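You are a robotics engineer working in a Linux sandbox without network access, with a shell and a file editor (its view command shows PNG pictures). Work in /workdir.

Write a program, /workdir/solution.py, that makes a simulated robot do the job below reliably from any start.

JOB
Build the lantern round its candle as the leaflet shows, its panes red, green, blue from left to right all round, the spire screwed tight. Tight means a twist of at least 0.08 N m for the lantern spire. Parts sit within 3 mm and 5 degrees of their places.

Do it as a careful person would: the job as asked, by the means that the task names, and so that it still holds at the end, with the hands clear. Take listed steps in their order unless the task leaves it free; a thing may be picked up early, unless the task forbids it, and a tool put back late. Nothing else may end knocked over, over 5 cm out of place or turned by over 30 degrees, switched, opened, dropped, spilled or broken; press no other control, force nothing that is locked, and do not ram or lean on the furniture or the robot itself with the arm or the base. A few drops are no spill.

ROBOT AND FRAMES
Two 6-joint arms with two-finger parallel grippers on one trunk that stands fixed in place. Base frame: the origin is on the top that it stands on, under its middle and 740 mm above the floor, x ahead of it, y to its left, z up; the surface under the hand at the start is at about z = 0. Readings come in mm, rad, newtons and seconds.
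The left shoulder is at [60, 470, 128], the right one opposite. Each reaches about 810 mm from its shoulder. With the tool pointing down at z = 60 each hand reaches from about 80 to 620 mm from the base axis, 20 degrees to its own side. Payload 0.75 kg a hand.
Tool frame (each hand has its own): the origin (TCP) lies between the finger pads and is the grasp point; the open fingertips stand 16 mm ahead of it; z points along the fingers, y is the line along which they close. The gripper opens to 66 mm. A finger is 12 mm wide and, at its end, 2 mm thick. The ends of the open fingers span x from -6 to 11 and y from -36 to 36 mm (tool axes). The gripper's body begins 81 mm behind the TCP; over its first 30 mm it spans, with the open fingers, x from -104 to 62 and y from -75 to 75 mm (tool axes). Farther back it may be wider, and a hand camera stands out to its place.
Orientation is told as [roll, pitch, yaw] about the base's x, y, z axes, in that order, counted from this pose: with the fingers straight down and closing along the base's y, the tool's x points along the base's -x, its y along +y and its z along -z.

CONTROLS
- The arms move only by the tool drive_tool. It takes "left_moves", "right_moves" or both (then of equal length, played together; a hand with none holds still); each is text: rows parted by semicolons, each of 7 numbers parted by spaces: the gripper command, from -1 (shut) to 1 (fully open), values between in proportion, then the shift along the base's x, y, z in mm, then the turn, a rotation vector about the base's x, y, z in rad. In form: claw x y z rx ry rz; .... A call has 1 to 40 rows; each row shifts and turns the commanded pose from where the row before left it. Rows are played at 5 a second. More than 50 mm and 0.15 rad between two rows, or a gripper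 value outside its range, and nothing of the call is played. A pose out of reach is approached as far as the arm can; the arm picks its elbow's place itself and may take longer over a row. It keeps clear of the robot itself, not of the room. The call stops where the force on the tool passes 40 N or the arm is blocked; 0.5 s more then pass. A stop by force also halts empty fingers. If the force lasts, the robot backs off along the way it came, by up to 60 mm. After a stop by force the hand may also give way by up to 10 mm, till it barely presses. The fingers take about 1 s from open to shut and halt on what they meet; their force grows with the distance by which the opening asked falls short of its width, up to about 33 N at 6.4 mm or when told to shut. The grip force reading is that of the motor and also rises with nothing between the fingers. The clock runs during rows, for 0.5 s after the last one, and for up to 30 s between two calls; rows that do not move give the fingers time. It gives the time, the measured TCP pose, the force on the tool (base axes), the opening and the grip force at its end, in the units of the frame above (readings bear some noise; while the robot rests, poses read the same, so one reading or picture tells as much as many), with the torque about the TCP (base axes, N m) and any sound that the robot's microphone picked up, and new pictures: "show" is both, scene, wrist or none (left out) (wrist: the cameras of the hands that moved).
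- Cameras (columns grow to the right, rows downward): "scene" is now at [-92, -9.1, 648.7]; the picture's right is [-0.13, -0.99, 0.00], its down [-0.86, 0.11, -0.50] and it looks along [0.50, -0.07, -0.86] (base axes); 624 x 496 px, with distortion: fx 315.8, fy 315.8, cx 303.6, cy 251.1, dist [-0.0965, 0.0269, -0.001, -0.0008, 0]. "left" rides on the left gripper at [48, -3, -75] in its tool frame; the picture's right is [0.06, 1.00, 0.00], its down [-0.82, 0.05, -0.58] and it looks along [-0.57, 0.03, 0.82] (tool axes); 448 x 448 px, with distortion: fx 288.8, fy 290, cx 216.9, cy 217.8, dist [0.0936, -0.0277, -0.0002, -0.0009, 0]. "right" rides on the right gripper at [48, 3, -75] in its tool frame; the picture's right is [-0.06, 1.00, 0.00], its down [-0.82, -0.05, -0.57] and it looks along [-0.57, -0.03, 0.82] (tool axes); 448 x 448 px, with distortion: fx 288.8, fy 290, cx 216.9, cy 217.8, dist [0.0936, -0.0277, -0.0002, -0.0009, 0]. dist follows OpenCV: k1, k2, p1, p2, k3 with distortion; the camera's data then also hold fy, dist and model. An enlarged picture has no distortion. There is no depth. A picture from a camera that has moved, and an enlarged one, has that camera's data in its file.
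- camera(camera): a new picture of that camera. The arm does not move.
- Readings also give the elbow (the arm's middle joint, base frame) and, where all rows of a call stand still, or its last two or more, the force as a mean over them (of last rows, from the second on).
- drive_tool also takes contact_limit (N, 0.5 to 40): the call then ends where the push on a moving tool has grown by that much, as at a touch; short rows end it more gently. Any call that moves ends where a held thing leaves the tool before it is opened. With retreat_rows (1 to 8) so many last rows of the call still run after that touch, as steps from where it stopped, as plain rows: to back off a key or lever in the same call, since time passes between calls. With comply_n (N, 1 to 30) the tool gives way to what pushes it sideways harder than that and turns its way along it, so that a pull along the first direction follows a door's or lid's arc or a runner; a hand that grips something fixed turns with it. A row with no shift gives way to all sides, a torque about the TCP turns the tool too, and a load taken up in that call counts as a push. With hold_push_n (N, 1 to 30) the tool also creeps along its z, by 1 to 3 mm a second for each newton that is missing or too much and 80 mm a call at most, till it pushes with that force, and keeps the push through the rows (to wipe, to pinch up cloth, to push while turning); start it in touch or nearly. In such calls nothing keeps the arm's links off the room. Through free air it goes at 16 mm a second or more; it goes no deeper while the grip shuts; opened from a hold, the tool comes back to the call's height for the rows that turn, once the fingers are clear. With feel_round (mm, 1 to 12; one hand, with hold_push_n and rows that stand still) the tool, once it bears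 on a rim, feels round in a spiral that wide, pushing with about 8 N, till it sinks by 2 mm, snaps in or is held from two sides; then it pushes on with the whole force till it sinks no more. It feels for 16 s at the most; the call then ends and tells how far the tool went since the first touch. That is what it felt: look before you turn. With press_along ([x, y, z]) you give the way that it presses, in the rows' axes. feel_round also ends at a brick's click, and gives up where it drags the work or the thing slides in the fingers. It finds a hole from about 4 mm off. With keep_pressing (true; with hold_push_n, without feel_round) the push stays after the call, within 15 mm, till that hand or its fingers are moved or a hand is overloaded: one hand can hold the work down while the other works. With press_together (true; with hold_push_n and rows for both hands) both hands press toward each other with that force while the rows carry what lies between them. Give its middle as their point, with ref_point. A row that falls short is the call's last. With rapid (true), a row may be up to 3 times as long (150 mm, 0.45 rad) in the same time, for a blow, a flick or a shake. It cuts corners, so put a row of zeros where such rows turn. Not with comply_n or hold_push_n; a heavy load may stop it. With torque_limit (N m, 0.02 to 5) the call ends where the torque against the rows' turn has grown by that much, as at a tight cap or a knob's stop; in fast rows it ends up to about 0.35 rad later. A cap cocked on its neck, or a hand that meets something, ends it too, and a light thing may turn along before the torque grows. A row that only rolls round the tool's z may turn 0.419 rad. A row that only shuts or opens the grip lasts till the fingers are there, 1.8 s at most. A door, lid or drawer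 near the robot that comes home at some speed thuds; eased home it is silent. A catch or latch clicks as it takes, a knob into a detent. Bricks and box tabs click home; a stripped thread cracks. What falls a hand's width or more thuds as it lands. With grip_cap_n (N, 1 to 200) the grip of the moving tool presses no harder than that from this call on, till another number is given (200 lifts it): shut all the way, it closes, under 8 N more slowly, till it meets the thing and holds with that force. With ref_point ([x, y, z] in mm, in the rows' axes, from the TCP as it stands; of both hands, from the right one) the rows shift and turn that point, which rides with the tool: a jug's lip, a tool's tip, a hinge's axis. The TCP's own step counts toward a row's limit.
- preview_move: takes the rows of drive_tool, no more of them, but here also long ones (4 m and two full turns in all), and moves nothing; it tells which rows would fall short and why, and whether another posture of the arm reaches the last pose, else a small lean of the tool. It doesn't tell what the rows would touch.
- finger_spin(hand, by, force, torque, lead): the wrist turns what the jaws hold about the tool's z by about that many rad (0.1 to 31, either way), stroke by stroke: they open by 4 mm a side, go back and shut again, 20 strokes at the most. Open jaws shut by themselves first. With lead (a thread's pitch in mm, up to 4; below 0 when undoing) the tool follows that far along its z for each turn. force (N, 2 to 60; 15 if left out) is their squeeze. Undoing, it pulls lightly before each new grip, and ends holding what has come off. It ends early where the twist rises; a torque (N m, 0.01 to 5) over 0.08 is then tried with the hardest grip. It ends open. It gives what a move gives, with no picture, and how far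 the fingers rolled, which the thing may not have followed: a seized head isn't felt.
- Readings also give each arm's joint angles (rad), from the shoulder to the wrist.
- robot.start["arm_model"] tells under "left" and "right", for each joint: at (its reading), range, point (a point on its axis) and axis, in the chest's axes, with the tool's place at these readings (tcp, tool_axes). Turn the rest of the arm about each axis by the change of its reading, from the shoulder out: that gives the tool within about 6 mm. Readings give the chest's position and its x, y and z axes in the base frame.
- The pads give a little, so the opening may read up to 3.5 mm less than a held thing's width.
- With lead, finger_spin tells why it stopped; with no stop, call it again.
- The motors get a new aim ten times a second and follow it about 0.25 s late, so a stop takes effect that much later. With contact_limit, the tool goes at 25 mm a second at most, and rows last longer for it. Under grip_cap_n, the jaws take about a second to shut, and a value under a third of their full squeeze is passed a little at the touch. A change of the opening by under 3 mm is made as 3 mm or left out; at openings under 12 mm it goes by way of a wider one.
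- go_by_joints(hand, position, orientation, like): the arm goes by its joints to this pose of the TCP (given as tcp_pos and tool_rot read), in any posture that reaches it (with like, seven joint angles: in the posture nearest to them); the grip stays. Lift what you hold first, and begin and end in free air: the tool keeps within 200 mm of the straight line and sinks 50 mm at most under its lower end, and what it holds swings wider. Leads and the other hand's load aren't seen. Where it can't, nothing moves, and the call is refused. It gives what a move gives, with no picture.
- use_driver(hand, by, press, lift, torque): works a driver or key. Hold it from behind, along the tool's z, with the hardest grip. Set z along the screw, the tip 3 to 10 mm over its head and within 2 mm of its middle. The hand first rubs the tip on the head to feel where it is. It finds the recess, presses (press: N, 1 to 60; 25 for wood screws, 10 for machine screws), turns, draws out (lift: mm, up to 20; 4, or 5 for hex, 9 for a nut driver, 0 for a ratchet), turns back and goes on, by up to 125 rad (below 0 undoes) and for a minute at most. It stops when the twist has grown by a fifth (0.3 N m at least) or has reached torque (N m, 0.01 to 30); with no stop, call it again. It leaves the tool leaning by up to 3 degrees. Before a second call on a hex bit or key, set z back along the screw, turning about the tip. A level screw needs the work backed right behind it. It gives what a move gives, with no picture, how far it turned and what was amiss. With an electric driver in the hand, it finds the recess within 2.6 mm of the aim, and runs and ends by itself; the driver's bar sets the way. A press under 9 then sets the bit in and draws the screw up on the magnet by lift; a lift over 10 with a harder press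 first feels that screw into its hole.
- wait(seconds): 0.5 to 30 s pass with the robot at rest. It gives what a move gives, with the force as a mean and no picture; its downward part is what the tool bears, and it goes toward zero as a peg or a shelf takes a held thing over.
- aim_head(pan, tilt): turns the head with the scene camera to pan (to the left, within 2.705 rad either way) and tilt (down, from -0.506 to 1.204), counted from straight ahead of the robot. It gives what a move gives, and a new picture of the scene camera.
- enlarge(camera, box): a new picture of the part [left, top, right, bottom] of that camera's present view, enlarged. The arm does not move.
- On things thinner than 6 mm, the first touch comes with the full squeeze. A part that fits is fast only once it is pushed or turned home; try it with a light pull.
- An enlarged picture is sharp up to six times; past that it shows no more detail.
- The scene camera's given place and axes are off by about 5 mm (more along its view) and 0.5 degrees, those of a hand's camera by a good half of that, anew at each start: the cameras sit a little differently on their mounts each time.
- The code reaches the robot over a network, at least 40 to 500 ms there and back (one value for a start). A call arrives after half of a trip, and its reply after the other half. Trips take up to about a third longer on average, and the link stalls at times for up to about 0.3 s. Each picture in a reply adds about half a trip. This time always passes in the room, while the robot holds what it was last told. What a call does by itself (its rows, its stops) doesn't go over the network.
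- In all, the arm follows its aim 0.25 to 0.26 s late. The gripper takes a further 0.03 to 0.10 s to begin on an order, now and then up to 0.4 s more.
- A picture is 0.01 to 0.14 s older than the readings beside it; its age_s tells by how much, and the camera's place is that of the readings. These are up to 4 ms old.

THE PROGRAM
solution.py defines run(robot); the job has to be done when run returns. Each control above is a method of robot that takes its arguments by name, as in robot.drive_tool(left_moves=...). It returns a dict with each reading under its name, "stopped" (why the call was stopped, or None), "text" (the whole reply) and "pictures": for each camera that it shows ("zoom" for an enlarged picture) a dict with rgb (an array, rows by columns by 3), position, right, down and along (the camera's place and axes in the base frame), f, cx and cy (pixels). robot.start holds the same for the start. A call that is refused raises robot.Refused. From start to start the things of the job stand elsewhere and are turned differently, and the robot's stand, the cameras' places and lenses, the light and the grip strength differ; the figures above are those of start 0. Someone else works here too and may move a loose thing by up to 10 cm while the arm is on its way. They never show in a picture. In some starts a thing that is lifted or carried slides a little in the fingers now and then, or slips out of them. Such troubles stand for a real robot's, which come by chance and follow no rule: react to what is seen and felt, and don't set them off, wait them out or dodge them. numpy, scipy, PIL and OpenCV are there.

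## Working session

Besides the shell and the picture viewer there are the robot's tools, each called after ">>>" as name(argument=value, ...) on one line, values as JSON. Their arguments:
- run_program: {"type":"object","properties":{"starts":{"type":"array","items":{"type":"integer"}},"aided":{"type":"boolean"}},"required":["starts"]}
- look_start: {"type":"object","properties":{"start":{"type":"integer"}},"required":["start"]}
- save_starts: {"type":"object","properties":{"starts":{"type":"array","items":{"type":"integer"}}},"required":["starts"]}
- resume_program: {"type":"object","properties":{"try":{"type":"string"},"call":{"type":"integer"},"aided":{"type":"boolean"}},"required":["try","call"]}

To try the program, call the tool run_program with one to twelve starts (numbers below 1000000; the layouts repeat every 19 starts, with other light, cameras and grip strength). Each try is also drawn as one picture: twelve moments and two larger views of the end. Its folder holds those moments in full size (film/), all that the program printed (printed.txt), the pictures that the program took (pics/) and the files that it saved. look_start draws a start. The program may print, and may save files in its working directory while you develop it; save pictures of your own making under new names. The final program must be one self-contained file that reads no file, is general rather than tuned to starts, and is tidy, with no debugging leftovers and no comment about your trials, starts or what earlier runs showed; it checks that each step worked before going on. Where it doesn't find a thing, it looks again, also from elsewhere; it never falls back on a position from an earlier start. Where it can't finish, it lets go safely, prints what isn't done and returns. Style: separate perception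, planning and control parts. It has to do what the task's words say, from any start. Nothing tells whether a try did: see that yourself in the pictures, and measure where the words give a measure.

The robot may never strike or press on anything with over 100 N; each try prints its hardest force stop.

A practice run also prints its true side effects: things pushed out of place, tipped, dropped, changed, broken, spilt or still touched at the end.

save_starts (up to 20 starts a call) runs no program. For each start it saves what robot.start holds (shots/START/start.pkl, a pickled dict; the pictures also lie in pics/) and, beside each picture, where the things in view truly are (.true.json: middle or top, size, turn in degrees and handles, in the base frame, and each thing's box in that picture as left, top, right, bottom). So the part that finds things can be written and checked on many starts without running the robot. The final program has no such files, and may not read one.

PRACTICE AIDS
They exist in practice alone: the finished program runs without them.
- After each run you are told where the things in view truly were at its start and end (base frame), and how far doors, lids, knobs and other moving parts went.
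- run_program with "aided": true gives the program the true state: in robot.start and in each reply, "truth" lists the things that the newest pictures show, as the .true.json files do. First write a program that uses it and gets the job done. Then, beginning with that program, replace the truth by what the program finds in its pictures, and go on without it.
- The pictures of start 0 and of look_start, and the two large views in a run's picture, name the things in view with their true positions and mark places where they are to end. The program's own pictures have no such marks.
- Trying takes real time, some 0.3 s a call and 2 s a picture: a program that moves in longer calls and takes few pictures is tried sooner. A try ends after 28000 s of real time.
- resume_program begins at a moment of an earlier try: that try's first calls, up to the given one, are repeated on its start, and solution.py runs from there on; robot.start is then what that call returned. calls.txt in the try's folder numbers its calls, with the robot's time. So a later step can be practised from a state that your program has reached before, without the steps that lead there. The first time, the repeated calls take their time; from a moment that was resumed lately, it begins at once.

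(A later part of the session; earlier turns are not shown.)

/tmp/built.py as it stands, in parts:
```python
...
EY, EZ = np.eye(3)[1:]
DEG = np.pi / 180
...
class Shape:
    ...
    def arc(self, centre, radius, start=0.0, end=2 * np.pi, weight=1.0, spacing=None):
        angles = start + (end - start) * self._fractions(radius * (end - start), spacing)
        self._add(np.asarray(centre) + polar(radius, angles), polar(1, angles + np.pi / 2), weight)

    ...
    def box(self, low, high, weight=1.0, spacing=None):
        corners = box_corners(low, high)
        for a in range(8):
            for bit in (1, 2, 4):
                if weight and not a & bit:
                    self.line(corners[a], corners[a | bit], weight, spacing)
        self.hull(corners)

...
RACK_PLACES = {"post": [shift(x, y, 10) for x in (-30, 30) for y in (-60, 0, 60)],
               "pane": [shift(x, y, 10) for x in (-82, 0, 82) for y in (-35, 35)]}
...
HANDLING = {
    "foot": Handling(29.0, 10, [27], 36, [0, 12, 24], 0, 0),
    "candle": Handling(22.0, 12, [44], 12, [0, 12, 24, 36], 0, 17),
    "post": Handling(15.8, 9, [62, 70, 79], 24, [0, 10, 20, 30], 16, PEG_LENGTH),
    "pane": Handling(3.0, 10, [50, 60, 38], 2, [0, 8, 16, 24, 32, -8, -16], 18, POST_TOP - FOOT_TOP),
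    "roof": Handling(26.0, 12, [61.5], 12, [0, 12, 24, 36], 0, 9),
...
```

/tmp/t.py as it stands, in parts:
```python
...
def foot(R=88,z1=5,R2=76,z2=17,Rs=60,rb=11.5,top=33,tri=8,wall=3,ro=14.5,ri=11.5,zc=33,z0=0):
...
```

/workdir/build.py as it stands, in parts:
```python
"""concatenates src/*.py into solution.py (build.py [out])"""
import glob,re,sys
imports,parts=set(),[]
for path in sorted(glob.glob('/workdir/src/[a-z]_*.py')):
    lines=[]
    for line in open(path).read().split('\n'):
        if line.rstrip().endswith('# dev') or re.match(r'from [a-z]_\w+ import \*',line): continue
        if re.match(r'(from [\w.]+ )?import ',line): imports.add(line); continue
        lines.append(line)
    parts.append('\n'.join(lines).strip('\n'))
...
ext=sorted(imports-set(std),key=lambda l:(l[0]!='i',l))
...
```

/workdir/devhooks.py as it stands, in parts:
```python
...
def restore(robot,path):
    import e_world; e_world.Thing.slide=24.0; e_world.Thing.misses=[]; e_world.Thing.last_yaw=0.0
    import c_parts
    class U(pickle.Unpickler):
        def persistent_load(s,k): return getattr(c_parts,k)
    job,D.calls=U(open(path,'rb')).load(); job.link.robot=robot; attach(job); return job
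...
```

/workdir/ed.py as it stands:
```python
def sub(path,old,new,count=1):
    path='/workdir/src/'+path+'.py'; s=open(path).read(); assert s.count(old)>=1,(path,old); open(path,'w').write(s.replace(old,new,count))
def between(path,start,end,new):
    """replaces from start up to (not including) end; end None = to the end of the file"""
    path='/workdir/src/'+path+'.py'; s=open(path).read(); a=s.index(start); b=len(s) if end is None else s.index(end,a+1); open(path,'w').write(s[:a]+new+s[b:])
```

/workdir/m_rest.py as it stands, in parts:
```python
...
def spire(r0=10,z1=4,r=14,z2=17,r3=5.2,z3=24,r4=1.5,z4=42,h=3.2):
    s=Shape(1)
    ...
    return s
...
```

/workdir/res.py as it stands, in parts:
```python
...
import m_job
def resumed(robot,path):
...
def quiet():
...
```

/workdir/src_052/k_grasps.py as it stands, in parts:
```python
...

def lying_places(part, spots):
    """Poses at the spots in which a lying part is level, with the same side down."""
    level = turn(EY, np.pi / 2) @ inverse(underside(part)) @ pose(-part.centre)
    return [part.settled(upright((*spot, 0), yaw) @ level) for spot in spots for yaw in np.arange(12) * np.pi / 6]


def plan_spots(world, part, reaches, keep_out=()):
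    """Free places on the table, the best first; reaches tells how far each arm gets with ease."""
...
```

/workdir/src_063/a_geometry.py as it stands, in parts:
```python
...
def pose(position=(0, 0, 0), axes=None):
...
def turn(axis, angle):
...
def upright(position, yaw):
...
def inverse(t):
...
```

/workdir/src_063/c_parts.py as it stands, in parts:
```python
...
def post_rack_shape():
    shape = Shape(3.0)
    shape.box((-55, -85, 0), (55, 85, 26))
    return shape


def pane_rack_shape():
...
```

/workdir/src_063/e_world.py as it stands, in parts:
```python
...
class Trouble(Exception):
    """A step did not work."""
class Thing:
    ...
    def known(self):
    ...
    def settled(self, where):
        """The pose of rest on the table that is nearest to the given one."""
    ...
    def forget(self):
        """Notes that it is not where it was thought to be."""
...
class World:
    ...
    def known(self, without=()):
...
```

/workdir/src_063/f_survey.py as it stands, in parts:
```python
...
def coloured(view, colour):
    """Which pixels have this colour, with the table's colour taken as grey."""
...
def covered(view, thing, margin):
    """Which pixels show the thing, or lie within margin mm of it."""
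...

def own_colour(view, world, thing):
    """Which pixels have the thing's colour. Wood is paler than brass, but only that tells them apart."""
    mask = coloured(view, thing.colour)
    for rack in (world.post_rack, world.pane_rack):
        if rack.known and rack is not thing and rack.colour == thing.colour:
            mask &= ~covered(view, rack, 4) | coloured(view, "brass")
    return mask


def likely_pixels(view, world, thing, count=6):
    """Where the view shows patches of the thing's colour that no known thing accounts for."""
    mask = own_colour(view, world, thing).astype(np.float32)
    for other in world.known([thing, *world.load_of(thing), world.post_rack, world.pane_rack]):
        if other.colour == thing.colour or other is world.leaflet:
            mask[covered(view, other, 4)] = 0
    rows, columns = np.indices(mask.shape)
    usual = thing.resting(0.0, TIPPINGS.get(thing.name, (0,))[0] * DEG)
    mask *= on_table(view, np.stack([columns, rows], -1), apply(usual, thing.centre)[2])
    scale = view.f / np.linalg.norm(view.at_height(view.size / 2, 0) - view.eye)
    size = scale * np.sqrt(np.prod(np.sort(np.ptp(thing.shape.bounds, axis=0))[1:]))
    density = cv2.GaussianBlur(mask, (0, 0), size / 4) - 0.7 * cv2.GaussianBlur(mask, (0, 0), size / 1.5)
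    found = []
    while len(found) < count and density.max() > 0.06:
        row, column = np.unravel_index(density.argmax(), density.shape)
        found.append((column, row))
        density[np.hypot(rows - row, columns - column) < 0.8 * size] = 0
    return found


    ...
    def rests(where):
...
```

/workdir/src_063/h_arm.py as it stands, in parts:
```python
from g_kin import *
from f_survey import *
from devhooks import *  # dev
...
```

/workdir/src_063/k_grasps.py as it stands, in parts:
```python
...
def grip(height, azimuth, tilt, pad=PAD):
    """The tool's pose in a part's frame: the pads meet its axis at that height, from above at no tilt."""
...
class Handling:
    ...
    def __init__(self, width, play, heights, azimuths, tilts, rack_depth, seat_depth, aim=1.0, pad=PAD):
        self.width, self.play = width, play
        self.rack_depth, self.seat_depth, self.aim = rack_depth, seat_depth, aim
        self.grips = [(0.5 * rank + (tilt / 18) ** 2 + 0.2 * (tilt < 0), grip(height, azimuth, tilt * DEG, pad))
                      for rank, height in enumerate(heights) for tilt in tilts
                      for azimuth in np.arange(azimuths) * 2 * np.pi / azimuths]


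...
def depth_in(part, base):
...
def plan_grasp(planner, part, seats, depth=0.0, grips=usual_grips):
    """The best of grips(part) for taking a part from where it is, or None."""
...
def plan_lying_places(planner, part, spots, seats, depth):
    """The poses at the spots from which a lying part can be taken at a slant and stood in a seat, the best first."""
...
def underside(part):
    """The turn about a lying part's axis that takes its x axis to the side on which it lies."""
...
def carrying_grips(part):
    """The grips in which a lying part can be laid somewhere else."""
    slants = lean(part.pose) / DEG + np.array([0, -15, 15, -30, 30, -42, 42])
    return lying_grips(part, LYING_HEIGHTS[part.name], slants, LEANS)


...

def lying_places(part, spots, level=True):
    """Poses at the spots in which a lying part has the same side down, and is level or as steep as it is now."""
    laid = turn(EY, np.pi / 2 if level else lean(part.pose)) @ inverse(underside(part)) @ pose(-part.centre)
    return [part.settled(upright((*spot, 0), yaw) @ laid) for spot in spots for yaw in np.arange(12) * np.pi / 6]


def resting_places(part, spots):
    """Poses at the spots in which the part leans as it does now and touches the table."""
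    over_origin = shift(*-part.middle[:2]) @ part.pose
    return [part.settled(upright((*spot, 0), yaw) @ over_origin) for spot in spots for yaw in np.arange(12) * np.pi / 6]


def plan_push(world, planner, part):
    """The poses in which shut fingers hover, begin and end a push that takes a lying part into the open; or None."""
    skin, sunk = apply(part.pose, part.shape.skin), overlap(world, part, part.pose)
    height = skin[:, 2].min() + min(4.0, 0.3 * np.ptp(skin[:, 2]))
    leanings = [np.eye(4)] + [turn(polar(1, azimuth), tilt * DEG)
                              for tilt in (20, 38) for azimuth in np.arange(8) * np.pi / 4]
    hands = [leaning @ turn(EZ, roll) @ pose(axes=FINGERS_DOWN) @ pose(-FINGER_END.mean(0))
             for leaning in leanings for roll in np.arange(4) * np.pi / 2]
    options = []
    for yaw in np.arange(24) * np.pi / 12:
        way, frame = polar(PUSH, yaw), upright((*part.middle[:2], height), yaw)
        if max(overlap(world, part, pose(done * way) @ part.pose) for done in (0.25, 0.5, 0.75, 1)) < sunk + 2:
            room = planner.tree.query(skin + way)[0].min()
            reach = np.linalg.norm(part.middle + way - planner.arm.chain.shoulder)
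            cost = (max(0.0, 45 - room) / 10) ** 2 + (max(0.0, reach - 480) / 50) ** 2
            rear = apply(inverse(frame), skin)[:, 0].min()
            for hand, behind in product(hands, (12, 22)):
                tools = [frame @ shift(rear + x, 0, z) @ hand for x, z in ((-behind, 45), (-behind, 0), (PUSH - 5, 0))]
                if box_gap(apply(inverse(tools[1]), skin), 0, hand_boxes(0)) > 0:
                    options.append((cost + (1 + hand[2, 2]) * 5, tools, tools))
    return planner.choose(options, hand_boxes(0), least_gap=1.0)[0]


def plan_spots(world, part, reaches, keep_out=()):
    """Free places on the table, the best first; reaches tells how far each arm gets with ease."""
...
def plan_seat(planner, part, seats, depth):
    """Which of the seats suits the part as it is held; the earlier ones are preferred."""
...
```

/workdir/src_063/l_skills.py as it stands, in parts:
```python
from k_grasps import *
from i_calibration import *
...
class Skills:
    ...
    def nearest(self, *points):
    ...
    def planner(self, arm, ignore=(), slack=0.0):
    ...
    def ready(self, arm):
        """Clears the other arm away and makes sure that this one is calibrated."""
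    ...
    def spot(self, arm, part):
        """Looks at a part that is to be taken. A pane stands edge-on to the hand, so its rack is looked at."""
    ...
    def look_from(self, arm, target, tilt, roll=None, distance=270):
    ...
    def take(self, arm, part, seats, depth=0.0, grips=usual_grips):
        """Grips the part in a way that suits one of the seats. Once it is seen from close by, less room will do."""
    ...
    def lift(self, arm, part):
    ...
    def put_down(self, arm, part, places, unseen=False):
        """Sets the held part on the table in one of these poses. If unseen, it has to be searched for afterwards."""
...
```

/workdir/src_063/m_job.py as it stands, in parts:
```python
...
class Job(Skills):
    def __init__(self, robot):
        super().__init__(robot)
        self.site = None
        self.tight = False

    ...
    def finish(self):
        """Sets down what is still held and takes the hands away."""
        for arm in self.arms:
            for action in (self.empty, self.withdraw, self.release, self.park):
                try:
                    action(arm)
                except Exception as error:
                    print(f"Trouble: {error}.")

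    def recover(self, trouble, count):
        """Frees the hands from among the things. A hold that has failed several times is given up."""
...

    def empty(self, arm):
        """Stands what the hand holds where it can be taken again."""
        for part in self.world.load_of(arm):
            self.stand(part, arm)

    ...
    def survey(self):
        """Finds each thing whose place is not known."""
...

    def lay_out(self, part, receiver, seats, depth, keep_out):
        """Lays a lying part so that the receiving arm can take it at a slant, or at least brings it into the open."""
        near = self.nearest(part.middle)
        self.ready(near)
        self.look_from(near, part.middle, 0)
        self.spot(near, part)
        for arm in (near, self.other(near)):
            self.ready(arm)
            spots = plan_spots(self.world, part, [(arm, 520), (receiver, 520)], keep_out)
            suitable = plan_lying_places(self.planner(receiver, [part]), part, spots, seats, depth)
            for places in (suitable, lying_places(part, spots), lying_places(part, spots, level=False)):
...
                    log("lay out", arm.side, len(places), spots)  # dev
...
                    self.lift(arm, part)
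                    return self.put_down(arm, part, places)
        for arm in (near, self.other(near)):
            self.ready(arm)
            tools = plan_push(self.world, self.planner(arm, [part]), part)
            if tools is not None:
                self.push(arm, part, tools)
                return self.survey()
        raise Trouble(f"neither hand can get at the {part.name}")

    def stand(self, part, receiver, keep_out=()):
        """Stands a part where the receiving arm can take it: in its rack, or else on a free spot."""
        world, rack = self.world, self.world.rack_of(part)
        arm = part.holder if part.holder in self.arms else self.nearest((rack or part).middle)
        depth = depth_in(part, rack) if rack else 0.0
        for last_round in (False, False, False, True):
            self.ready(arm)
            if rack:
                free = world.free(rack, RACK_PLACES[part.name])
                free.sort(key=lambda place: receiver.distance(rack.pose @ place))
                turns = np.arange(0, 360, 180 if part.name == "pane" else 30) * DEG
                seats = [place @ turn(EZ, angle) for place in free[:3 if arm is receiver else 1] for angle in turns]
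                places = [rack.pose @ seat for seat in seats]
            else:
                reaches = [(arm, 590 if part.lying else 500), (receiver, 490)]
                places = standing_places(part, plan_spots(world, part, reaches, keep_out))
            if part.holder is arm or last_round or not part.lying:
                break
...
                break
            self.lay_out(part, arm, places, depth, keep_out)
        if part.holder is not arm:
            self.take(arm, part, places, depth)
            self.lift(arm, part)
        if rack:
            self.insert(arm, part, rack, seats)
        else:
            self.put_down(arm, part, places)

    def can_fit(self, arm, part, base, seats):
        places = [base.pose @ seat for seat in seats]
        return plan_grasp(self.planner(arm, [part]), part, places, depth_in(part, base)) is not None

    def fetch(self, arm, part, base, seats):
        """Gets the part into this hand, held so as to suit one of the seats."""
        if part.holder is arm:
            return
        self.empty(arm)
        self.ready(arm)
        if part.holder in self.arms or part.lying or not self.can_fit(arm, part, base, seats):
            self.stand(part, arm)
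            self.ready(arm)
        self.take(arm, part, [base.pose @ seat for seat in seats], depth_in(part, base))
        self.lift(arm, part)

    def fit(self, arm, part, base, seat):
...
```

```bash
cd /workdir; cat > e9.py <<'E'
from ed import *
sub('c_parts','''    shape.box((-55, -85, 0), (55, 85, 26))
''','''    shape.box((-55, -85, 0), (55, 85, 26))
    for place in RACK_PLACES["post"]:
        shape.arc((*place[:2, 3], 26), 6.45, spacing=2)
''')
between('f_survey','def own_colour','def likely_pixels','''def own_colour(view, world, thing):
    """Which pixels have the thing's colour and belong neither to a small known thing nor to a rack's paler wood."""
    mask = coloured(view, thing.colour)
    for other in world.known([thing]):
        if other.colour == thing.colour and other.name.endswith("rack"):
            mask &= ~covered(view, other, 4) | coloured(view, "brass")
        elif other.colour == thing.colour and not other.large:
            mask &= ~covered(view, other, 2)
    return mask


''')
sub('k_grasps','''        self.width, self.play = width, play
''','''        self.width, self.play, self.height = width, play, heights[0]
''')
sub('k_grasps','''    """The grips in which a lying part can be laid somewhere else."""
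''','''    """The grips in which a part can be put somewhere else just as it rests."""
    if not part.lying:
        return [(abs(tilt) / 15, grip(HANDLING[part.name].height, azimuth, tilt * DEG))
                for tilt in (0, 20, 35, 50, -20, -35) for azimuth in np.arange(12) * np.pi / 6]
''')
sub('k_grasps','''a push that takes a lying part into the open; or None."""''','''a push that takes a part into the open; or None."""''')
between('m_job','    def lay_out','        for arm in (near, self.other(near)):\n            self.ready(arm)\n            tools','''    def lay_out(self, part, receiver, seats, depth, keep_out):
        """Puts a loose part so that the receiving arm can take it, or at least brings it into the open."""
        near = self.nearest(part.middle)
        self.ready(near)
        self.look_from(near, part.middle, 0)
        self.spot(near, part)
        for arm in (near, self.other(near)):
            self.ready(arm)
            spots = plan_spots(self.world, part, [(arm, 520), (receiver, 520)], keep_out)
            choices = [resting_places(part, spots)]
            if part.lying:
                suitable = plan_lying_places(self.planner(receiver, [part]), part, spots, seats, depth)
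                choices = [suitable, lying_places(part, spots), *choices]
            for places in choices:
                if plan_grasp(self.planner(arm, [part]), part, places, 0.0, carrying_grips) is not None:
                    log("lay out", arm.side, len(places), spots)  # dev
                    self.take(arm, part, places, grips=carrying_grips)
                    self.lift(arm, part)
                    return self.put_down(arm, part, places)
''')
between('k_grasps','def lying_places','def resting_places','''def lying_places(part, spots):
    """Poses at the spots in which a lying part is level and has the same side down."""
    laid = turn(EY, np.pi / 2) @ inverse(underside(part)) @ pose(-part.centre)
    return [part.settled(upright((*spot, 0), yaw) @ laid) for spot in spots for yaw in np.arange(12) * np.pi / 6]


''')
sub('m_job','if part.holder is arm or last_round or not part.lying:','if part.holder is not None or last_round:')
sub('m_job','''        if part.holder is arm:
            return
        self.empty(arm)''','''        places = [base.pose @ seat for seat in seats]
        if part.holder is arm and plan_seat(self.planner(arm), part, places, depth_in(part, base)) is not None:
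            return
        self.empty(arm)''')
sub('m_job','self.take(arm, part, [base.pose @ seat for seat in seats], depth_in(part, base))','self.take(arm, part, places, depth_in(part, base))')
between('m_job','    def can_fit','    def fetch','')
sub('m_job','''        places = [base.pose @ seat for seat in seats]
        if part.holder is arm and plan_seat(self.planner(arm), part, places, depth_in(part, base)) is not None:''','''        places, depth = [base.pose @ seat for seat in seats], depth_in(part, base)
        if part.holder is arm and plan_seat(self.planner(arm), part, places, depth) is not None:''')
sub('m_job','''        if part.holder in self.arms or part.lying or not self.can_fit(arm, part, base, seats):''','''        if part.holder in self.arms or part.lying or plan_grasp(self.planner(arm, [part]), part, places, depth) is None:''')
sub('m_job','self.take(arm, part, places, depth_in(part, base))','self.take(arm, part, places, depth)')
between('m_job','''        for arm in self.arms:
            if count % 3 == 2''','    def empty','''        if count in (2, 5, 6, 8):
            self.survey()
            for arm in self.arms:
                (self.release if count == 6 else self.empty)(arm)

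''')
E
python e9.py; python lint.py; sed -n '/def recover/,/def empty/p;/def stand/,/def fit(/p' src/m_job.py
```

```text
2541 lines
unused: []
unknown attributes: set()
long lines: []
    def recover(self, trouble, count):
        """Frees the hands from among the things. A hold that has failed several times is given up."""
        if isinstance(trouble, Lost):
            trouble.thing.forget()
        for arm in self.arms:
            for part in self.world.load_of(arm):
                if not self.holds(arm, part):
                    part.forget()
            if not self.world.load_of(arm):
                arm.open_to(max(arm.width + 8, 20), grip_cap_n=200)
            self.withdraw(arm)
        if count in (2, 5, 6, 8):
            self.survey()
            for arm in self.arms:
                (self.release if count == 6 else self.empty)(arm)

    def empty(self, arm):
    def stand(self, part, receiver, keep_out=()):
        """Stands a part where the receiving arm can take it: in its rack, or else on a free spot."""
        world, rack = self.world, self.world.rack_of(part)
        arm = part.holder if part.holder in self.arms else self.nearest((rack or part).middle)
        depth = depth_in(part, rack) if rack else 0.0
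        for last_round in (False, False, False, True):
            self.ready(arm)
            if rack:
                free = world.free(rack, RACK_PLACES[part.name])
                free.sort(key=lambda place: receiver.distance(rack.pose @ place))
                turns = np.arange(0, 360, 180 if part.name == "pane" else 30) * DEG
                seats = [place @ turn(EZ, angle) for place in free[:3 if arm is receiver else 1] for angle in turns]
                places = [rack.pose @ seat for seat in seats]
            else:
                reaches = [(arm, 590 if part.lying else 500), (receiver, 490)]
                places = standing_places(part, plan_spots(world, part, reaches, keep_out))
            if part.holder is not None or last_round:
                break
            if plan_grasp(self.planner(arm, [part]), part, places, depth) is not None:
                break
            self.lay_out(part, arm, places, depth, keep_out)
        if part.holder is not arm:
            self.take(arm, part, places, depth)
            self.lift(arm, part)
        if rack:
            self.insert(arm, part, rack, seats)
        else:
            self.put_down(arm, part, places)

    def fetch(self, arm, part, base, seats):
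        """Gets the part into this hand, held so as to suit one of the seats."""
        places, depth = [base.pose @ seat for seat in seats], depth_in(part, base)
        if part.holder is arm and plan_seat(self.planner(arm), part, places, depth) is not None:
            return
        self.empty(arm)
        self.ready(arm)
        if part.holder in self.arms or part.lying or plan_grasp(self.planner(arm, [part]), part, places, depth) is None:
            self.stand(part, arm)
            self.ready(arm)
        self.take(arm, part, places, depth)
        self.lift(arm, part)

    def fit(self, arm, part, base, seat):
```

```bash
cd /workdir; cat > e10.py <<'E'
from ed import *
sub('m_job','''        self.site = None
''','''        self.site = self.fetched = None
''')
between('m_job','    def fetch','    def fit(','''    def fetch(self, arm, part, base, seats):
        """Gets the part into this hand, held so as to suit one of the seats."""
        places, depth = [base.pose @ seat for seat in seats], depth_in(part, base)
        if part is self.fetched and part.holder is arm:
            if plan_seat(self.planner(arm), part, places, depth) is not None:
                return
        self.fetched = None
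        self.empty(arm)
        self.ready(arm)
        if part.holder in self.arms or part.lying or plan_grasp(self.planner(arm, [part]), part, places, depth) is None:
            self.stand(part, arm)
            self.ready(arm)
        self.take(arm, part, places, depth)
        self.fetched = part
        self.lift(arm, part)

''')
E
python e10.py; python lint.py; sed -i 's/e_world.Thing.last_yaw=0.0/e_world.Thing.last_yaw=0.0; import m_job; m_job.Job.fetched=None/' devhooks.py; grep CHECKPOINT runs/064_start305/log.txt | tail -1
cat > solution.py <<'E'
import sys; sys.path[:0]=['/workdir','/workdir/src']
from res import *
def run(robot):
    job=resumed(robot,'064_start302/ck/15.pkl'); quiet(); job.world.spire.forget(); job.world.spire.misses=[np.array([137.,86,259])]; job.recover(Trouble('x'),0); job.run()
E
```

```text
2544 lines
unused: []
unknown attributes: set()
long lines: []
 350.8 c183 CHECKPOINT 6 call 183
```

>>> resume_program(try="064_start302", call=420)

```text
start 302: the program ran to its end; ended at 1045 s after 122 calls; force stops 0; side effects: none; picture: runs/065_start302/film.png
truly, at the start (base frame, mm): lantern foot middle [243.0, 145.0, 17.0], turned 19.0 degrees; candle stub middle [297.0, -16.0, 30.0], turned 4.0 degrees; lantern post middle [339.0, 490.0, 66.0], turned 11.0 degrees; lantern post middle [351.0, 431.0, 66.0], turned 11.0 degrees; lantern post middle [362.0, 372.0, 66.0], turned 11.0 degrees; lantern post middle [398.0, 502.0, 66.0], turned 11.0 degrees; lantern post middle [410.0, 443.0, 66.0], turned 11.0 degrees; lantern post middle [421.0, 384.0, 66.0], turned 11.0 degrees; red pane middle [198.0, -218.0, 57.0], turned -93.0 degrees; green pane middle [264.0, -303.0, 57.0], turned -93.0 degrees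; blue pane middle [202.0, -136.0, 57.0], turned -93.0 degrees; red pane middle [272.0, -139.0, 57.0], turned -93.0 degrees; green pane middle [194.0, -300.0, 57.0], turned -93.0 degrees; blue pane middle [268.0, -221.0, 57.0], turned -93.0 degrees; lantern roof middle [415.0, -216.0, 40.0], turned -37.0 degrees; lantern spire middle [92.0, 263.0, 14.0], turned 3.0 degrees
truly, at the end (base frame, mm): lantern foot middle [164.0, 22.0, 17.0], turned 59.0 degrees; lantern post middle [113.0, 54.0, 73.0], turned -92.0 degrees; lantern post middle [111.0, -6.0, 73.0], turned -152.0 degrees; lantern post middle [162.0, -37.0, 73.0], turned -92.0 degrees; lantern post middle [165.0, 82.0, 73.0], turned -152.0 degrees; lantern post middle [216.0, 51.0, 73.0], turned 28.0 degrees; lantern post middle [215.0, -9.0, 73.0], turned -32.0 degrees; red pane middle [191.0, 66.0, 80.0], turned 149.0 degrees; green pane middle [139.0, 68.0, 80.0], turned 28.0 degrees; blue pane middle [112.0, 23.0, 80.0], turned 88.0 degrees; lantern roof middle [164.0, 21.0, 160.0], turned -62.0 degrees; lantern spire middle [164.0, 21.0, 212.0], turned -72.0 degrees; post block middle [380.0, 437.0, 13.0], turned -79.0 degrees; pane block middle [229.0, -220.0, 14.0], turned -93.0 degrees; leaflet middle [596.0, 334.0, 133.0], turned -85.0 degrees
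The lantern is built.
```

```bash
cd /workdir && python lint.py && cat stub.py && cat res.py && wc -l src/*.py && ls runs | tail -20
```

```text
2544 lines
unused: []
unknown attributes: set()
long lines: []
import sys; sys.path[:0]=['/workdir','/workdir/src']
from m_job import *
def run(robot):
    job=Job(robot); attach(job); job.run()
"""dev: resume helpers"""
import sys; sys.path[:0]=['/workdir','/workdir/src']
from m_job import *
import m_job
def resumed(robot,path):
    job=restore(robot,'/workdir/runs/'+path); job.link.readings.update(robot.start)
    for a in job.arms: a.aim=None
    return job
def quiet():
    m_job.checkpoint=lambda *a:None
def try_undo(job):
    robot=job.link.robot; arm=job.nearest(job.world.roof.middle); spire=job.world.spire
    if not job.tight: return
    grasp=plan_grasp(job.planner(arm,[spire]),spire,[spire.pose]); arm.claw=claw_for(44); job.go(arm,spire.pose@backed_off(spire,grasp,15)); job.regrip_spire(arm)
    for tq in (0.08,0.08,0.1,0.2):
        r=robot.finger_spin(hand=arm.side,by=-0.6,torque=tq); print(tq,r['stopped'],r['fingers rolled'],r['strokes']); job.link.readings.update(r); arm.aim=None; arm.claw=1.0; print(job.regrip_spire(arm))
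    91 src/a_geometry.py
   137 src/b_shape.py
   174 src/c_parts.py
   237 src/d_fit.py
   220 src/e_world.py
   205 src/f_survey.py
    76 src/g_kin.py
   265 src/h_arm.py
    45 src/i_calibration.py
   144 src/j_planner.py
   272 src/k_grasps.py
   346 src/l_skills.py
   349 src/m_job.py
  2561 total
059_start409
060_start400
061_start401
061_start402
061_start403
061_start404
061_start405
061_start406
061_start407
061_start408
061_start409
061_start410
062_start401
063_start401
064_start300
064_start301
064_start302
064_start304
064_start305
065_start302
```

```bash
cd /workdir && cat src/m_job.py; cat solution.py | head -30
```

```text
from l_skills import *
# =============================================================================
# The job
# =============================================================================

HEAD_VIEWS = [(0.0, 1.0), (0.5, 1.1), (-0.5, 1.1)]
HAND_VIEWS = np.array([(330, -60, 0), (330, 60, 0), (400, 280, 0), (400, -300, 0), (100, 160, 0), (100, -160, 0)])
THREAD_PITCH, TIGHT, TIGHTENING = 1.0, 0.1, 0.18
STROKE_START, STROKE, STROKE_OPENING = -1.5, 3.0, 40.0
TRIES = 10


class Job(Skills):
    def __init__(self, robot):
        super().__init__(robot)
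        self.site = self.fetched = None
        self.tight = False

    def steps(self):
        """The leaflet's steps in their order. A step that is done already does nothing."""
        yield "find the parts", self.survey
        yield "bring the foot within reach of both hands", self.prepare_site
        yield "set the candle in its cup", self.fit_candle
        for k in range(6):
            yield f"set post {k + 1} in its socket", lambda count=k + 1: self.fit_post(count)
        for k in range(6):
            yield f"slide in pane {k + 1} ({PANE_COLOURS[k % 3]})", lambda index=k: self.fit_pane(index)
        yield "put the roof on", self.fit_roof
        yield "screw the spire tight", self.fit_spire
        yield "centre the roof", self.centre_roof

    def run(self):
        """Works through the steps; after a trouble it clears up and goes through them again."""
        steps = list(self.steps())
        troubles, trouble, reached = np.zeros(len(steps), int), None, 0
        while reached < len(steps) and troubles[reached] < TRIES:
            try:
                if trouble:
                    self.recover(trouble, troubles[reached])
                for k, (name, step) in enumerate(steps):
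                    if k >= reached: log("==", name)  # dev
                    step()
                    if k >= reached: checkpoint(self, str(k))  # dev
                    reached = max(reached, k + 1)
            except Exception as error:
                print(f"Trouble: {error}.")
                log("TROUBLE", error); log_error(error)  # dev
                trouble = error
                troubles[reached] += 1
        self.finish()
        left = [name for name, _ in steps[reached:]]
        print("Not done: " + "; ".join(left) if left else "The lantern is built.")

    def finish(self):
        """Sets down what is still held and takes the hands away."""
        for arm in self.arms:
            for action in (self.empty, self.withdraw, self.release, self.park):
                try:
                    action(arm)
                except Exception as error:
                    print(f"Trouble: {error}.")

    def recover(self, trouble, count):
        """Frees the hands from among the things. A hold that has failed several times is given up."""
        if isinstance(trouble, Lost):
            trouble.thing.forget()
        for arm in self.arms:
            for part in self.world.load_of(arm):
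                if not self.holds(arm, part):
                    part.forget()
            if not self.world.load_of(arm):
                arm.open_to(max(arm.width + 8, 20), grip_cap_n=200)
            self.withdraw(arm)
        if count in (2, 5, 6, 8):
            self.survey()
            for arm in self.arms:
                (self.release if count == 6 else self.empty)(arm)

    def empty(self, arm):
        """Stands what the hand holds where it can be taken again."""
        for part in self.world.load_of(arm):
            self.stand(part, arm)

    def release(self, arm):
        """Lowers what the hand holds onto a free spot, however it lies in the fingers, and lets it go."""
        for part in self.world.load_of(arm):
            self.put_down(arm, part, resting_places(part, plan_spots(self.world, part, [(arm, 480)])), unseen=True)

    # ---- finding things

    def survey(self):
        """Finds each thing whose place is not known."""
        for thing in self.world.things:
            if not thing.known:
                if not (self.find_at_home(thing) or self.find_on_table(thing)):
                    raise Lost(thing)
                log("found", thing.name, thing.middle, lean(thing.pose) / DEG, getattr(thing.holder, "name", ""))  # dev
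                if thing is self.world.pane_rack and not thing.misses:
                    sort_panes(self.head.look(apply(thing.pose, self.world.assembly(thing).corners), 10), self.world)

    def find_at_home(self, part):
        """Looks with a hand into the rack and the foot, if the part was lost near them."""
        for base, places in self.world.homes(part):
            if part.misses and np.linalg.norm((part.misses[-1] - base.middle)[:2]) < 160:
                arm = self.nearest(base.middle)
                self.ready(arm)
                for tilt, roll in ((35, 0), (10, 90)):
                    self.look_from(arm, base.middle + 40 * EZ, tilt, roll)
                    self.observe(arm, base, 20, 10)
                    view = arm.look(np.vstack([apply(base.pose @ place, part.shape.corners) for place in places]), 25)
                    where = search_places(view, self.world, part, base, places, [arm.fingers()])
                    if where is not None:
                        part.put(where, base)
                        return True
        return False

    def find_on_table(self, thing):
        """Searches from one view after the other till one leaves no doubt; else the best of them counts."""
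        enough = SURE if thing is self.world.pane_rack else CERTAIN
        best = SURE, None
        for look, fingers in self.views(thing):
            view = look()
            with as_seen(view, self.world, fingers):
                best = max(best, search(view, look, self.world, thing, fingers), key=itemgetter(0))
            if best[0] > enough:
                break
        if best[1] is not None:
            thing.put(best[1])
        return thing.known

    def views(self, thing):
        """Turns the head this way and that; then takes the hands' cameras to where they see behind things."""
        for arm in self.arms:
            self.park(arm)
        for angles in HEAD_VIEWS:
            self.head.aim(*angles)
            yield self.head.look, []
        if self.world.leaflet.known and self.world.foot.known:
            for target in [*(miss * (1, 1, 0) for miss in thing.misses[-1:]), *HAND_VIEWS]:
                arm = self.nearest(target)
                self.ready(arm)
                arm.open_to(FULL_OPENING)
                tool = plan_view(self.planner(arm), target, 330, least_gap=45)
                if tool is not None:
                    self.go(arm, tool)
                    yield arm.look, [arm.fingers()]

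    # ---- moving loose parts

    def lay_out(self, part, receiver, seats, depth, keep_out):
        """Puts a loose part so that the receiving arm can take it, or at least brings it into the open."""
        near = self.nearest(part.middle)
        self.ready(near)
        self.look_from(near, part.middle, 0)
        self.spot(near, part)
        for arm in (near, self.other(near)):
            self.ready(arm)
            spots = plan_spots(self.world, part, [(arm, 520), (receiver, 520)], keep_out)
            choices = [resting_places(part, spots)]
            if part.lying:
                suitable = plan_lying_places(self.planner(receiver, [part]), part, spots, seats, depth)
                choices = [suitable, lying_places(part, spots), *choices]
            for places in choices:
                if plan_grasp(self.planner(arm, [part]), part, places, 0.0, carrying_grips) is not None:
                    log("lay out", arm.side, len(places), spots)  # dev
                    self.take(arm, part, places, grips=carrying_grips)
                    self.lift(arm, part)
                    return self.put_down(arm, part, places)
        for arm in (near, self.other(near)):
            self.ready(arm)
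            tools = plan_push(self.world, self.planner(arm, [part]), part)
            if tools is not None:
                self.push(arm, part, tools)
                return self.survey()
        raise Trouble(f"neither hand can get at the {part.name}")

    def stand(self, part, receiver, keep_out=()):
        """Stands a part where the receiving arm can take it: in its rack, or else on a free spot."""
        world, rack = self.world, self.world.rack_of(part)
        arm = part.holder if part.holder in self.arms else self.nearest((rack or part).middle)
        depth = depth_in(part, rack) if rack else 0.0
        for last_round in (False, False, False, True):
            self.ready(arm)
            if rack:
                free = world.free(rack, RACK_PLACES[part.name])
                free.sort(key=lambda place: receiver.distance(rack.pose @ place))
                turns = np.arange(0, 360, 180 if part.name == "pane" else 30) * DEG
                seats = [place @ turn(EZ, angle) for place in free[:3 if arm is receiver else 1] for angle in turns]
                places = [rack.pose @ seat for seat in seats]
            else:
                reaches = [(arm, 590 if part.lying else 500), (receiver, 490)]
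                places = standing_places(part, plan_spots(world, part, reaches, keep_out))
            if part.holder is not None or last_round:
                break
            if plan_grasp(self.planner(arm, [part]), part, places, depth) is not None:
                break
            self.lay_out(part, arm, places, depth, keep_out)
        if part.holder is not arm:
            self.take(arm, part, places, depth)
            self.lift(arm, part)
        if rack:
            self.insert(arm, part, rack, seats)
        else:
            self.put_down(arm, part, places)

    def fetch(self, arm, part, base, seats):
        """Gets the part into this hand, held so as to suit one of the seats."""
        places, depth = [base.pose @ seat for seat in seats], depth_in(part, base)
        if part is self.fetched and part.holder is arm:
            if plan_seat(self.planner(arm), part, places, depth) is not None:
                return
        self.fetched = None
        self.empty(arm)
        self.ready(arm)
        if part.holder in self.arms or part.lying or plan_grasp(self.planner(arm, [part]), part, places, depth) is None:
            self.stand(part, arm)
            self.ready(arm)
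        self.take(arm, part, places, depth)
        self.fetched = part
        self.lift(arm, part)

    def fit(self, arm, part, base, seat):
        self.fetch(arm, part, base, part.likes(seat))
        self.insert(arm, part, base, part.likes(seat))

    # ---- the steps

    def prepare_site(self):
        world, foot = self.world, self.world.foot
        if self.site is not None and np.linalg.norm((foot.middle - self.site)[:2]) < 30:
            return
        if any(post.holder is foot for post in world.posts):
            return
        for _ in range(5):
            way, angle = plan_slide(world, *self.arms, [world.candle, world.spire])
            log("site", way.ravel(), angle / DEG)  # dev
            self.clear_way(way)
            if np.linalg.norm(way[-1] - way[0]) < 15 and abs(angle) < 14 * DEG:
                break
            arm = self.nearest(*np.c_[way[:2], (0, 0)])
            self.ready(arm)
            self.slide_foot(arm, upright((*way[1], 0), heading(foot.pose[:3, 0]) + angle))
        self.site = foot.middle

    def clear_way(self, way):
        """Sets aside the loose parts that lie in the foot's way or would lie too near the lantern."""
        world, site = self.world, np.r_[way[-1], 0]
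        for part in (world.candle, world.spire):
            in_way = any(way_gap(part.middle[None], start, end) < 115 for start, end in zip(way, way[1:]))
            too_near = part is world.spire and np.linalg.norm((part.middle - site)[:2]) < 135
            if part.holder is not world.foot and (part.holder or in_way or too_near):
                self.stand(part, self.nearest(site if part is world.spire else part.middle), [building_room(way)])

    def fit_candle(self):
        candle, foot = self.world.candle, self.world.foot
        if candle.holder is not foot:
            self.fit(candle.holder or self.nearest(candle.middle), candle, foot, CUP)

    def fit_post(self, count):
        """Fills the farthest free socket, first with a post that has strayed from the rack."""
        world, foot, arm = self.world, self.world.foot, self.arms[0]
        loose = [post for post in world.posts if post.holder is not foot]
        if len(loose) > 6 - count:
            seat = max(world.free(foot, SOCKETS), key=lambda seat: arm.distance(foot.pose @ seat))
            loose.sort(key=lambda post: (post.holder is world.post_rack, np.linalg.norm(post.middle - foot.middle)))
            self.fit(arm, loose[0], foot, seat)

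    def fit_pane(self, index):
        world, foot, colour = self.world, self.world.foot, PANE_COLOURS[index % 3]
        if world.free(foot, [SLOTS[index]]):
            loose = [pane for pane in world.panes if pane.holder is not foot and pane.colour == colour]
            loose.sort(key=lambda pane: (pane.holder is world.pane_rack, pane.middle[1]))
            self.fit(self.arms[1], loose[0], foot, SLOTS[index])

    def fit_roof(self):
        roof, foot = self.world.roof, self.world.foot
        if roof.holder is not foot:
            self.fit(self.arms[1], roof, foot, ROOF_SEAT)

    def fit_spire(self):
        spire, roof = self.world.spire, self.world.roof
        arm = self.nearest(roof.middle)
        if self.tight:
            return
        if spire.holder is not roof:
            self.fetch(arm, spire, roof, spire.likes(SPIRE_SEAT))
            seats = sorted(spire.likes(SPIRE_SEAT), key=lambda seat: abs(
                arm.joints_for(self.tool_for(spire, roof, seat, 0.0))[5] * arm.chain.roll_sense - STROKE_START))
            self.enter(arm, spire, roof, seats[:2], self.caught)
            arm.roll(STROKE, torque_limit=TIGHT)
            spire.put(spire.pose, roof)
        for _ in range(16):
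            gap = self.regrip_spire(arm)
            if gap < 0.8:
                break
            arm.open_to(0, grip_cap_n=8)
            through = arm.roll(STROKE, torque_limit=TIGHT)
            log("  stroke", gap, arm.width, arm.reading("wrist_torque"))  # dev
            if not through and gap < 2:
                self.regrip_spire(arm)
                break
        for _ in range(8):
            twist = arm.spin_tight(TIGHTENING, THREAD_PITCH)
            if self.regrip_spire(arm) < 1.2 and twist >= TIGHT:
                break
        else:
            raise Trouble("the spire does not get tight")
        self.tight = True
        arm.move(shift(z=45) @ arm.pose)

    def regrip_spire(self, arm):
        """Opens the fingers and sets them round the spire for the next stroke. Gives the gap under it."""
        spire, roof = self.world.spire, self.world.roof
        arm.open_to(STROKE_OPENING, grip_cap_n=200)
        arm.roll(STROKE_START - arm.q[5] * arm.chain.roll_sense)
        self.observe(arm, roof, 5, 5)
        spire.put(self.sight(arm, spire, 5, 0), roof)
        place = apply(spire.pose, (0, 0, 20.5))
        goal = pose(place, turn_between(arm.pose[:3, 2], -EZ) @ arm.pose[:3, :3])
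        log("  regrip", difference(arm.pose, goal) * DD, "spire", self.offset(spire, roof, SPIRE_SEAT))  # dev
        if np.abs(difference(goal, arm.pose) * SWAY).max() > 1.8:
            arm.move(goal, fastest=6, slowest=2)
        return self.offset(spire, roof, SPIRE_SEAT)[2]

    def centre_roof(self):
        """Screwing turns and shifts the roof within its play; it is lifted by the spire and set straight."""
        world, roof, spire = self.world, self.world.roof, self.world.spire
        arm = self.nearest(roof.middle)
        for _ in range(4):
            self.look_from(arm, world.foot.middle + 90 * EZ, 50, 0)
            self.observe(arm, world.foot)
            roof.put(self.sight(arm, roof, 6, 5), world.foot)
            seat = min(roof.likes(ROOF_SEAT), key=lambda seat: np.linalg.norm(difference(seat, roof.local)[3:]))
            error = difference(roof.local, seat)
            log("roof error", error * DD)  # dev
            if np.linalg.norm(error[:2]) < 2.1 and abs(error[2]) < 3 and np.linalg.norm(error[3:]) < 3.6 * DEG:
                return
            grasp = plan_grasp(self.planner(arm, [spire]), spire, [spire.pose])
            arm.claw = claw_for(opening_for(spire, grasp))
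            self.go(arm, spire.pose @ backed_off(spire, grasp, 15))
            world.foot.put(self.sight(arm, roof, 6, 0) @ inverse(roof.local))
            self.close_on(arm, spire, grasp)
            roof.put(self.sight(arm, roof, 5, 0), arm)
            for height in (3.0, -0.5):
                self.lower(arm, roof, world.foot, seat, height, 2)
            arm.open_to(STROKE_OPENING)
            roof.put(roof.pose, world.foot)
            arm.move(shift(z=45) @ arm.pose)
        raise Trouble("the roof does not sit straight")
import sys; sys.path[:0]=['/workdir','/workdir/src']
from res import *
def run(robot):
    job=resumed(robot,'064_start302/ck/15.pkl'); quiet(); job.world.spire.forget(); job.world.spire.misses=[np.array([137.,86,259])]; job.recover(Trouble('x'),0); job.run()
```

```bash
cd /workdir && grep -n "TROUBLE\|==\|DROP\|drop" runs/064_start305/log.txt | head -20; sed -n 185,196p runs/064_start305/calls.txt | cut -c1-200; ls runs/064_start305/ck
```

```text
2:   0.0 c0 == find the parts
20:  52.9 c19 == bring the foot within reach of both hands
57: 194.8 c89 == set the candle in its cup
72: 228.2 c109 == set post 1 in its socket
87: 259.2 c128 == set post 2 in its socket
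102: 290.8 c146 == set post 3 in its socket
117: 320.6 c164 == set post 4 in its socket
133: 350.8 c183 == set post 5 in its socket
137: 365.7 c191 DROP post [239.93 269.87 149.78]
138: 368.4 c193 TROUBLE dropped for test
139: 368.4 c193   from drop < new_align < enter < insert < fit < fit_post < <lambda>
154: 390.1 c207 == set post 5 in its socket
161: 425.4 c218 TROUBLE the post rack is not where it was
163: 427.7 c219 TROUBLE matmul: Input operand 0 does not have enough dimensions (has 0, gufunc core with signature (n?,k),(k,m?)->(n?,m?) requires 1)
167: 435.0 c224 == set post 5 in its socket
168: 435.0 c224 TROUBLE the post cannot be set in as it is held
170: 441.3 c225 == set post 5 in its socket
171: 441.3 c225 TROUBLE the post cannot be set in as it is held
176: 447.9 c231 TROUBLE the post rack is not where it was
197: 488.4 c255 == set post 5 in its socket
185 355.7 s drive_tool
186 355.8 s enlarge
187 359.2 s drive_tool
188 360.6 s drive_tool
189 363.0 s drive_tool
190 363.9 s go_by_joints
191 365.7 s drive_tool
192 367.0 s drive_tool
193 368.4 s drive_tool
194 369.8 s drive_tool
195 371.0 s drive_tool
196 371.9 s go_by_joints
0.pkl
1.pkl
2.pkl
3.pkl
4.pkl
5.pkl
6.pkl
```

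```bash
cd /workdir && cat > solution.py <<'E'
import sys; sys.path[:0]=['/workdir','/workdir/src']
from res import *
def run(robot):
    job=resumed(robot,'064_start305/ck/6.pkl'); quiet(); w=job.world
    loose=[p for p in w.posts if p.holder is w.post_rack]
    p=min(loose,key=lambda p:np.linalg.norm(p.middle-w.foot.middle))
    p.forget(); p.misses=[np.array([240.,270,150])]
    full=job.steps
    job.steps=lambda: list(full())[:9]
    job.recover(Trouble('x'),0); job.run()
E
python -c "import ast;ast.parse(open('/workdir/solution.py').read())"
```

```text
(no output)
```

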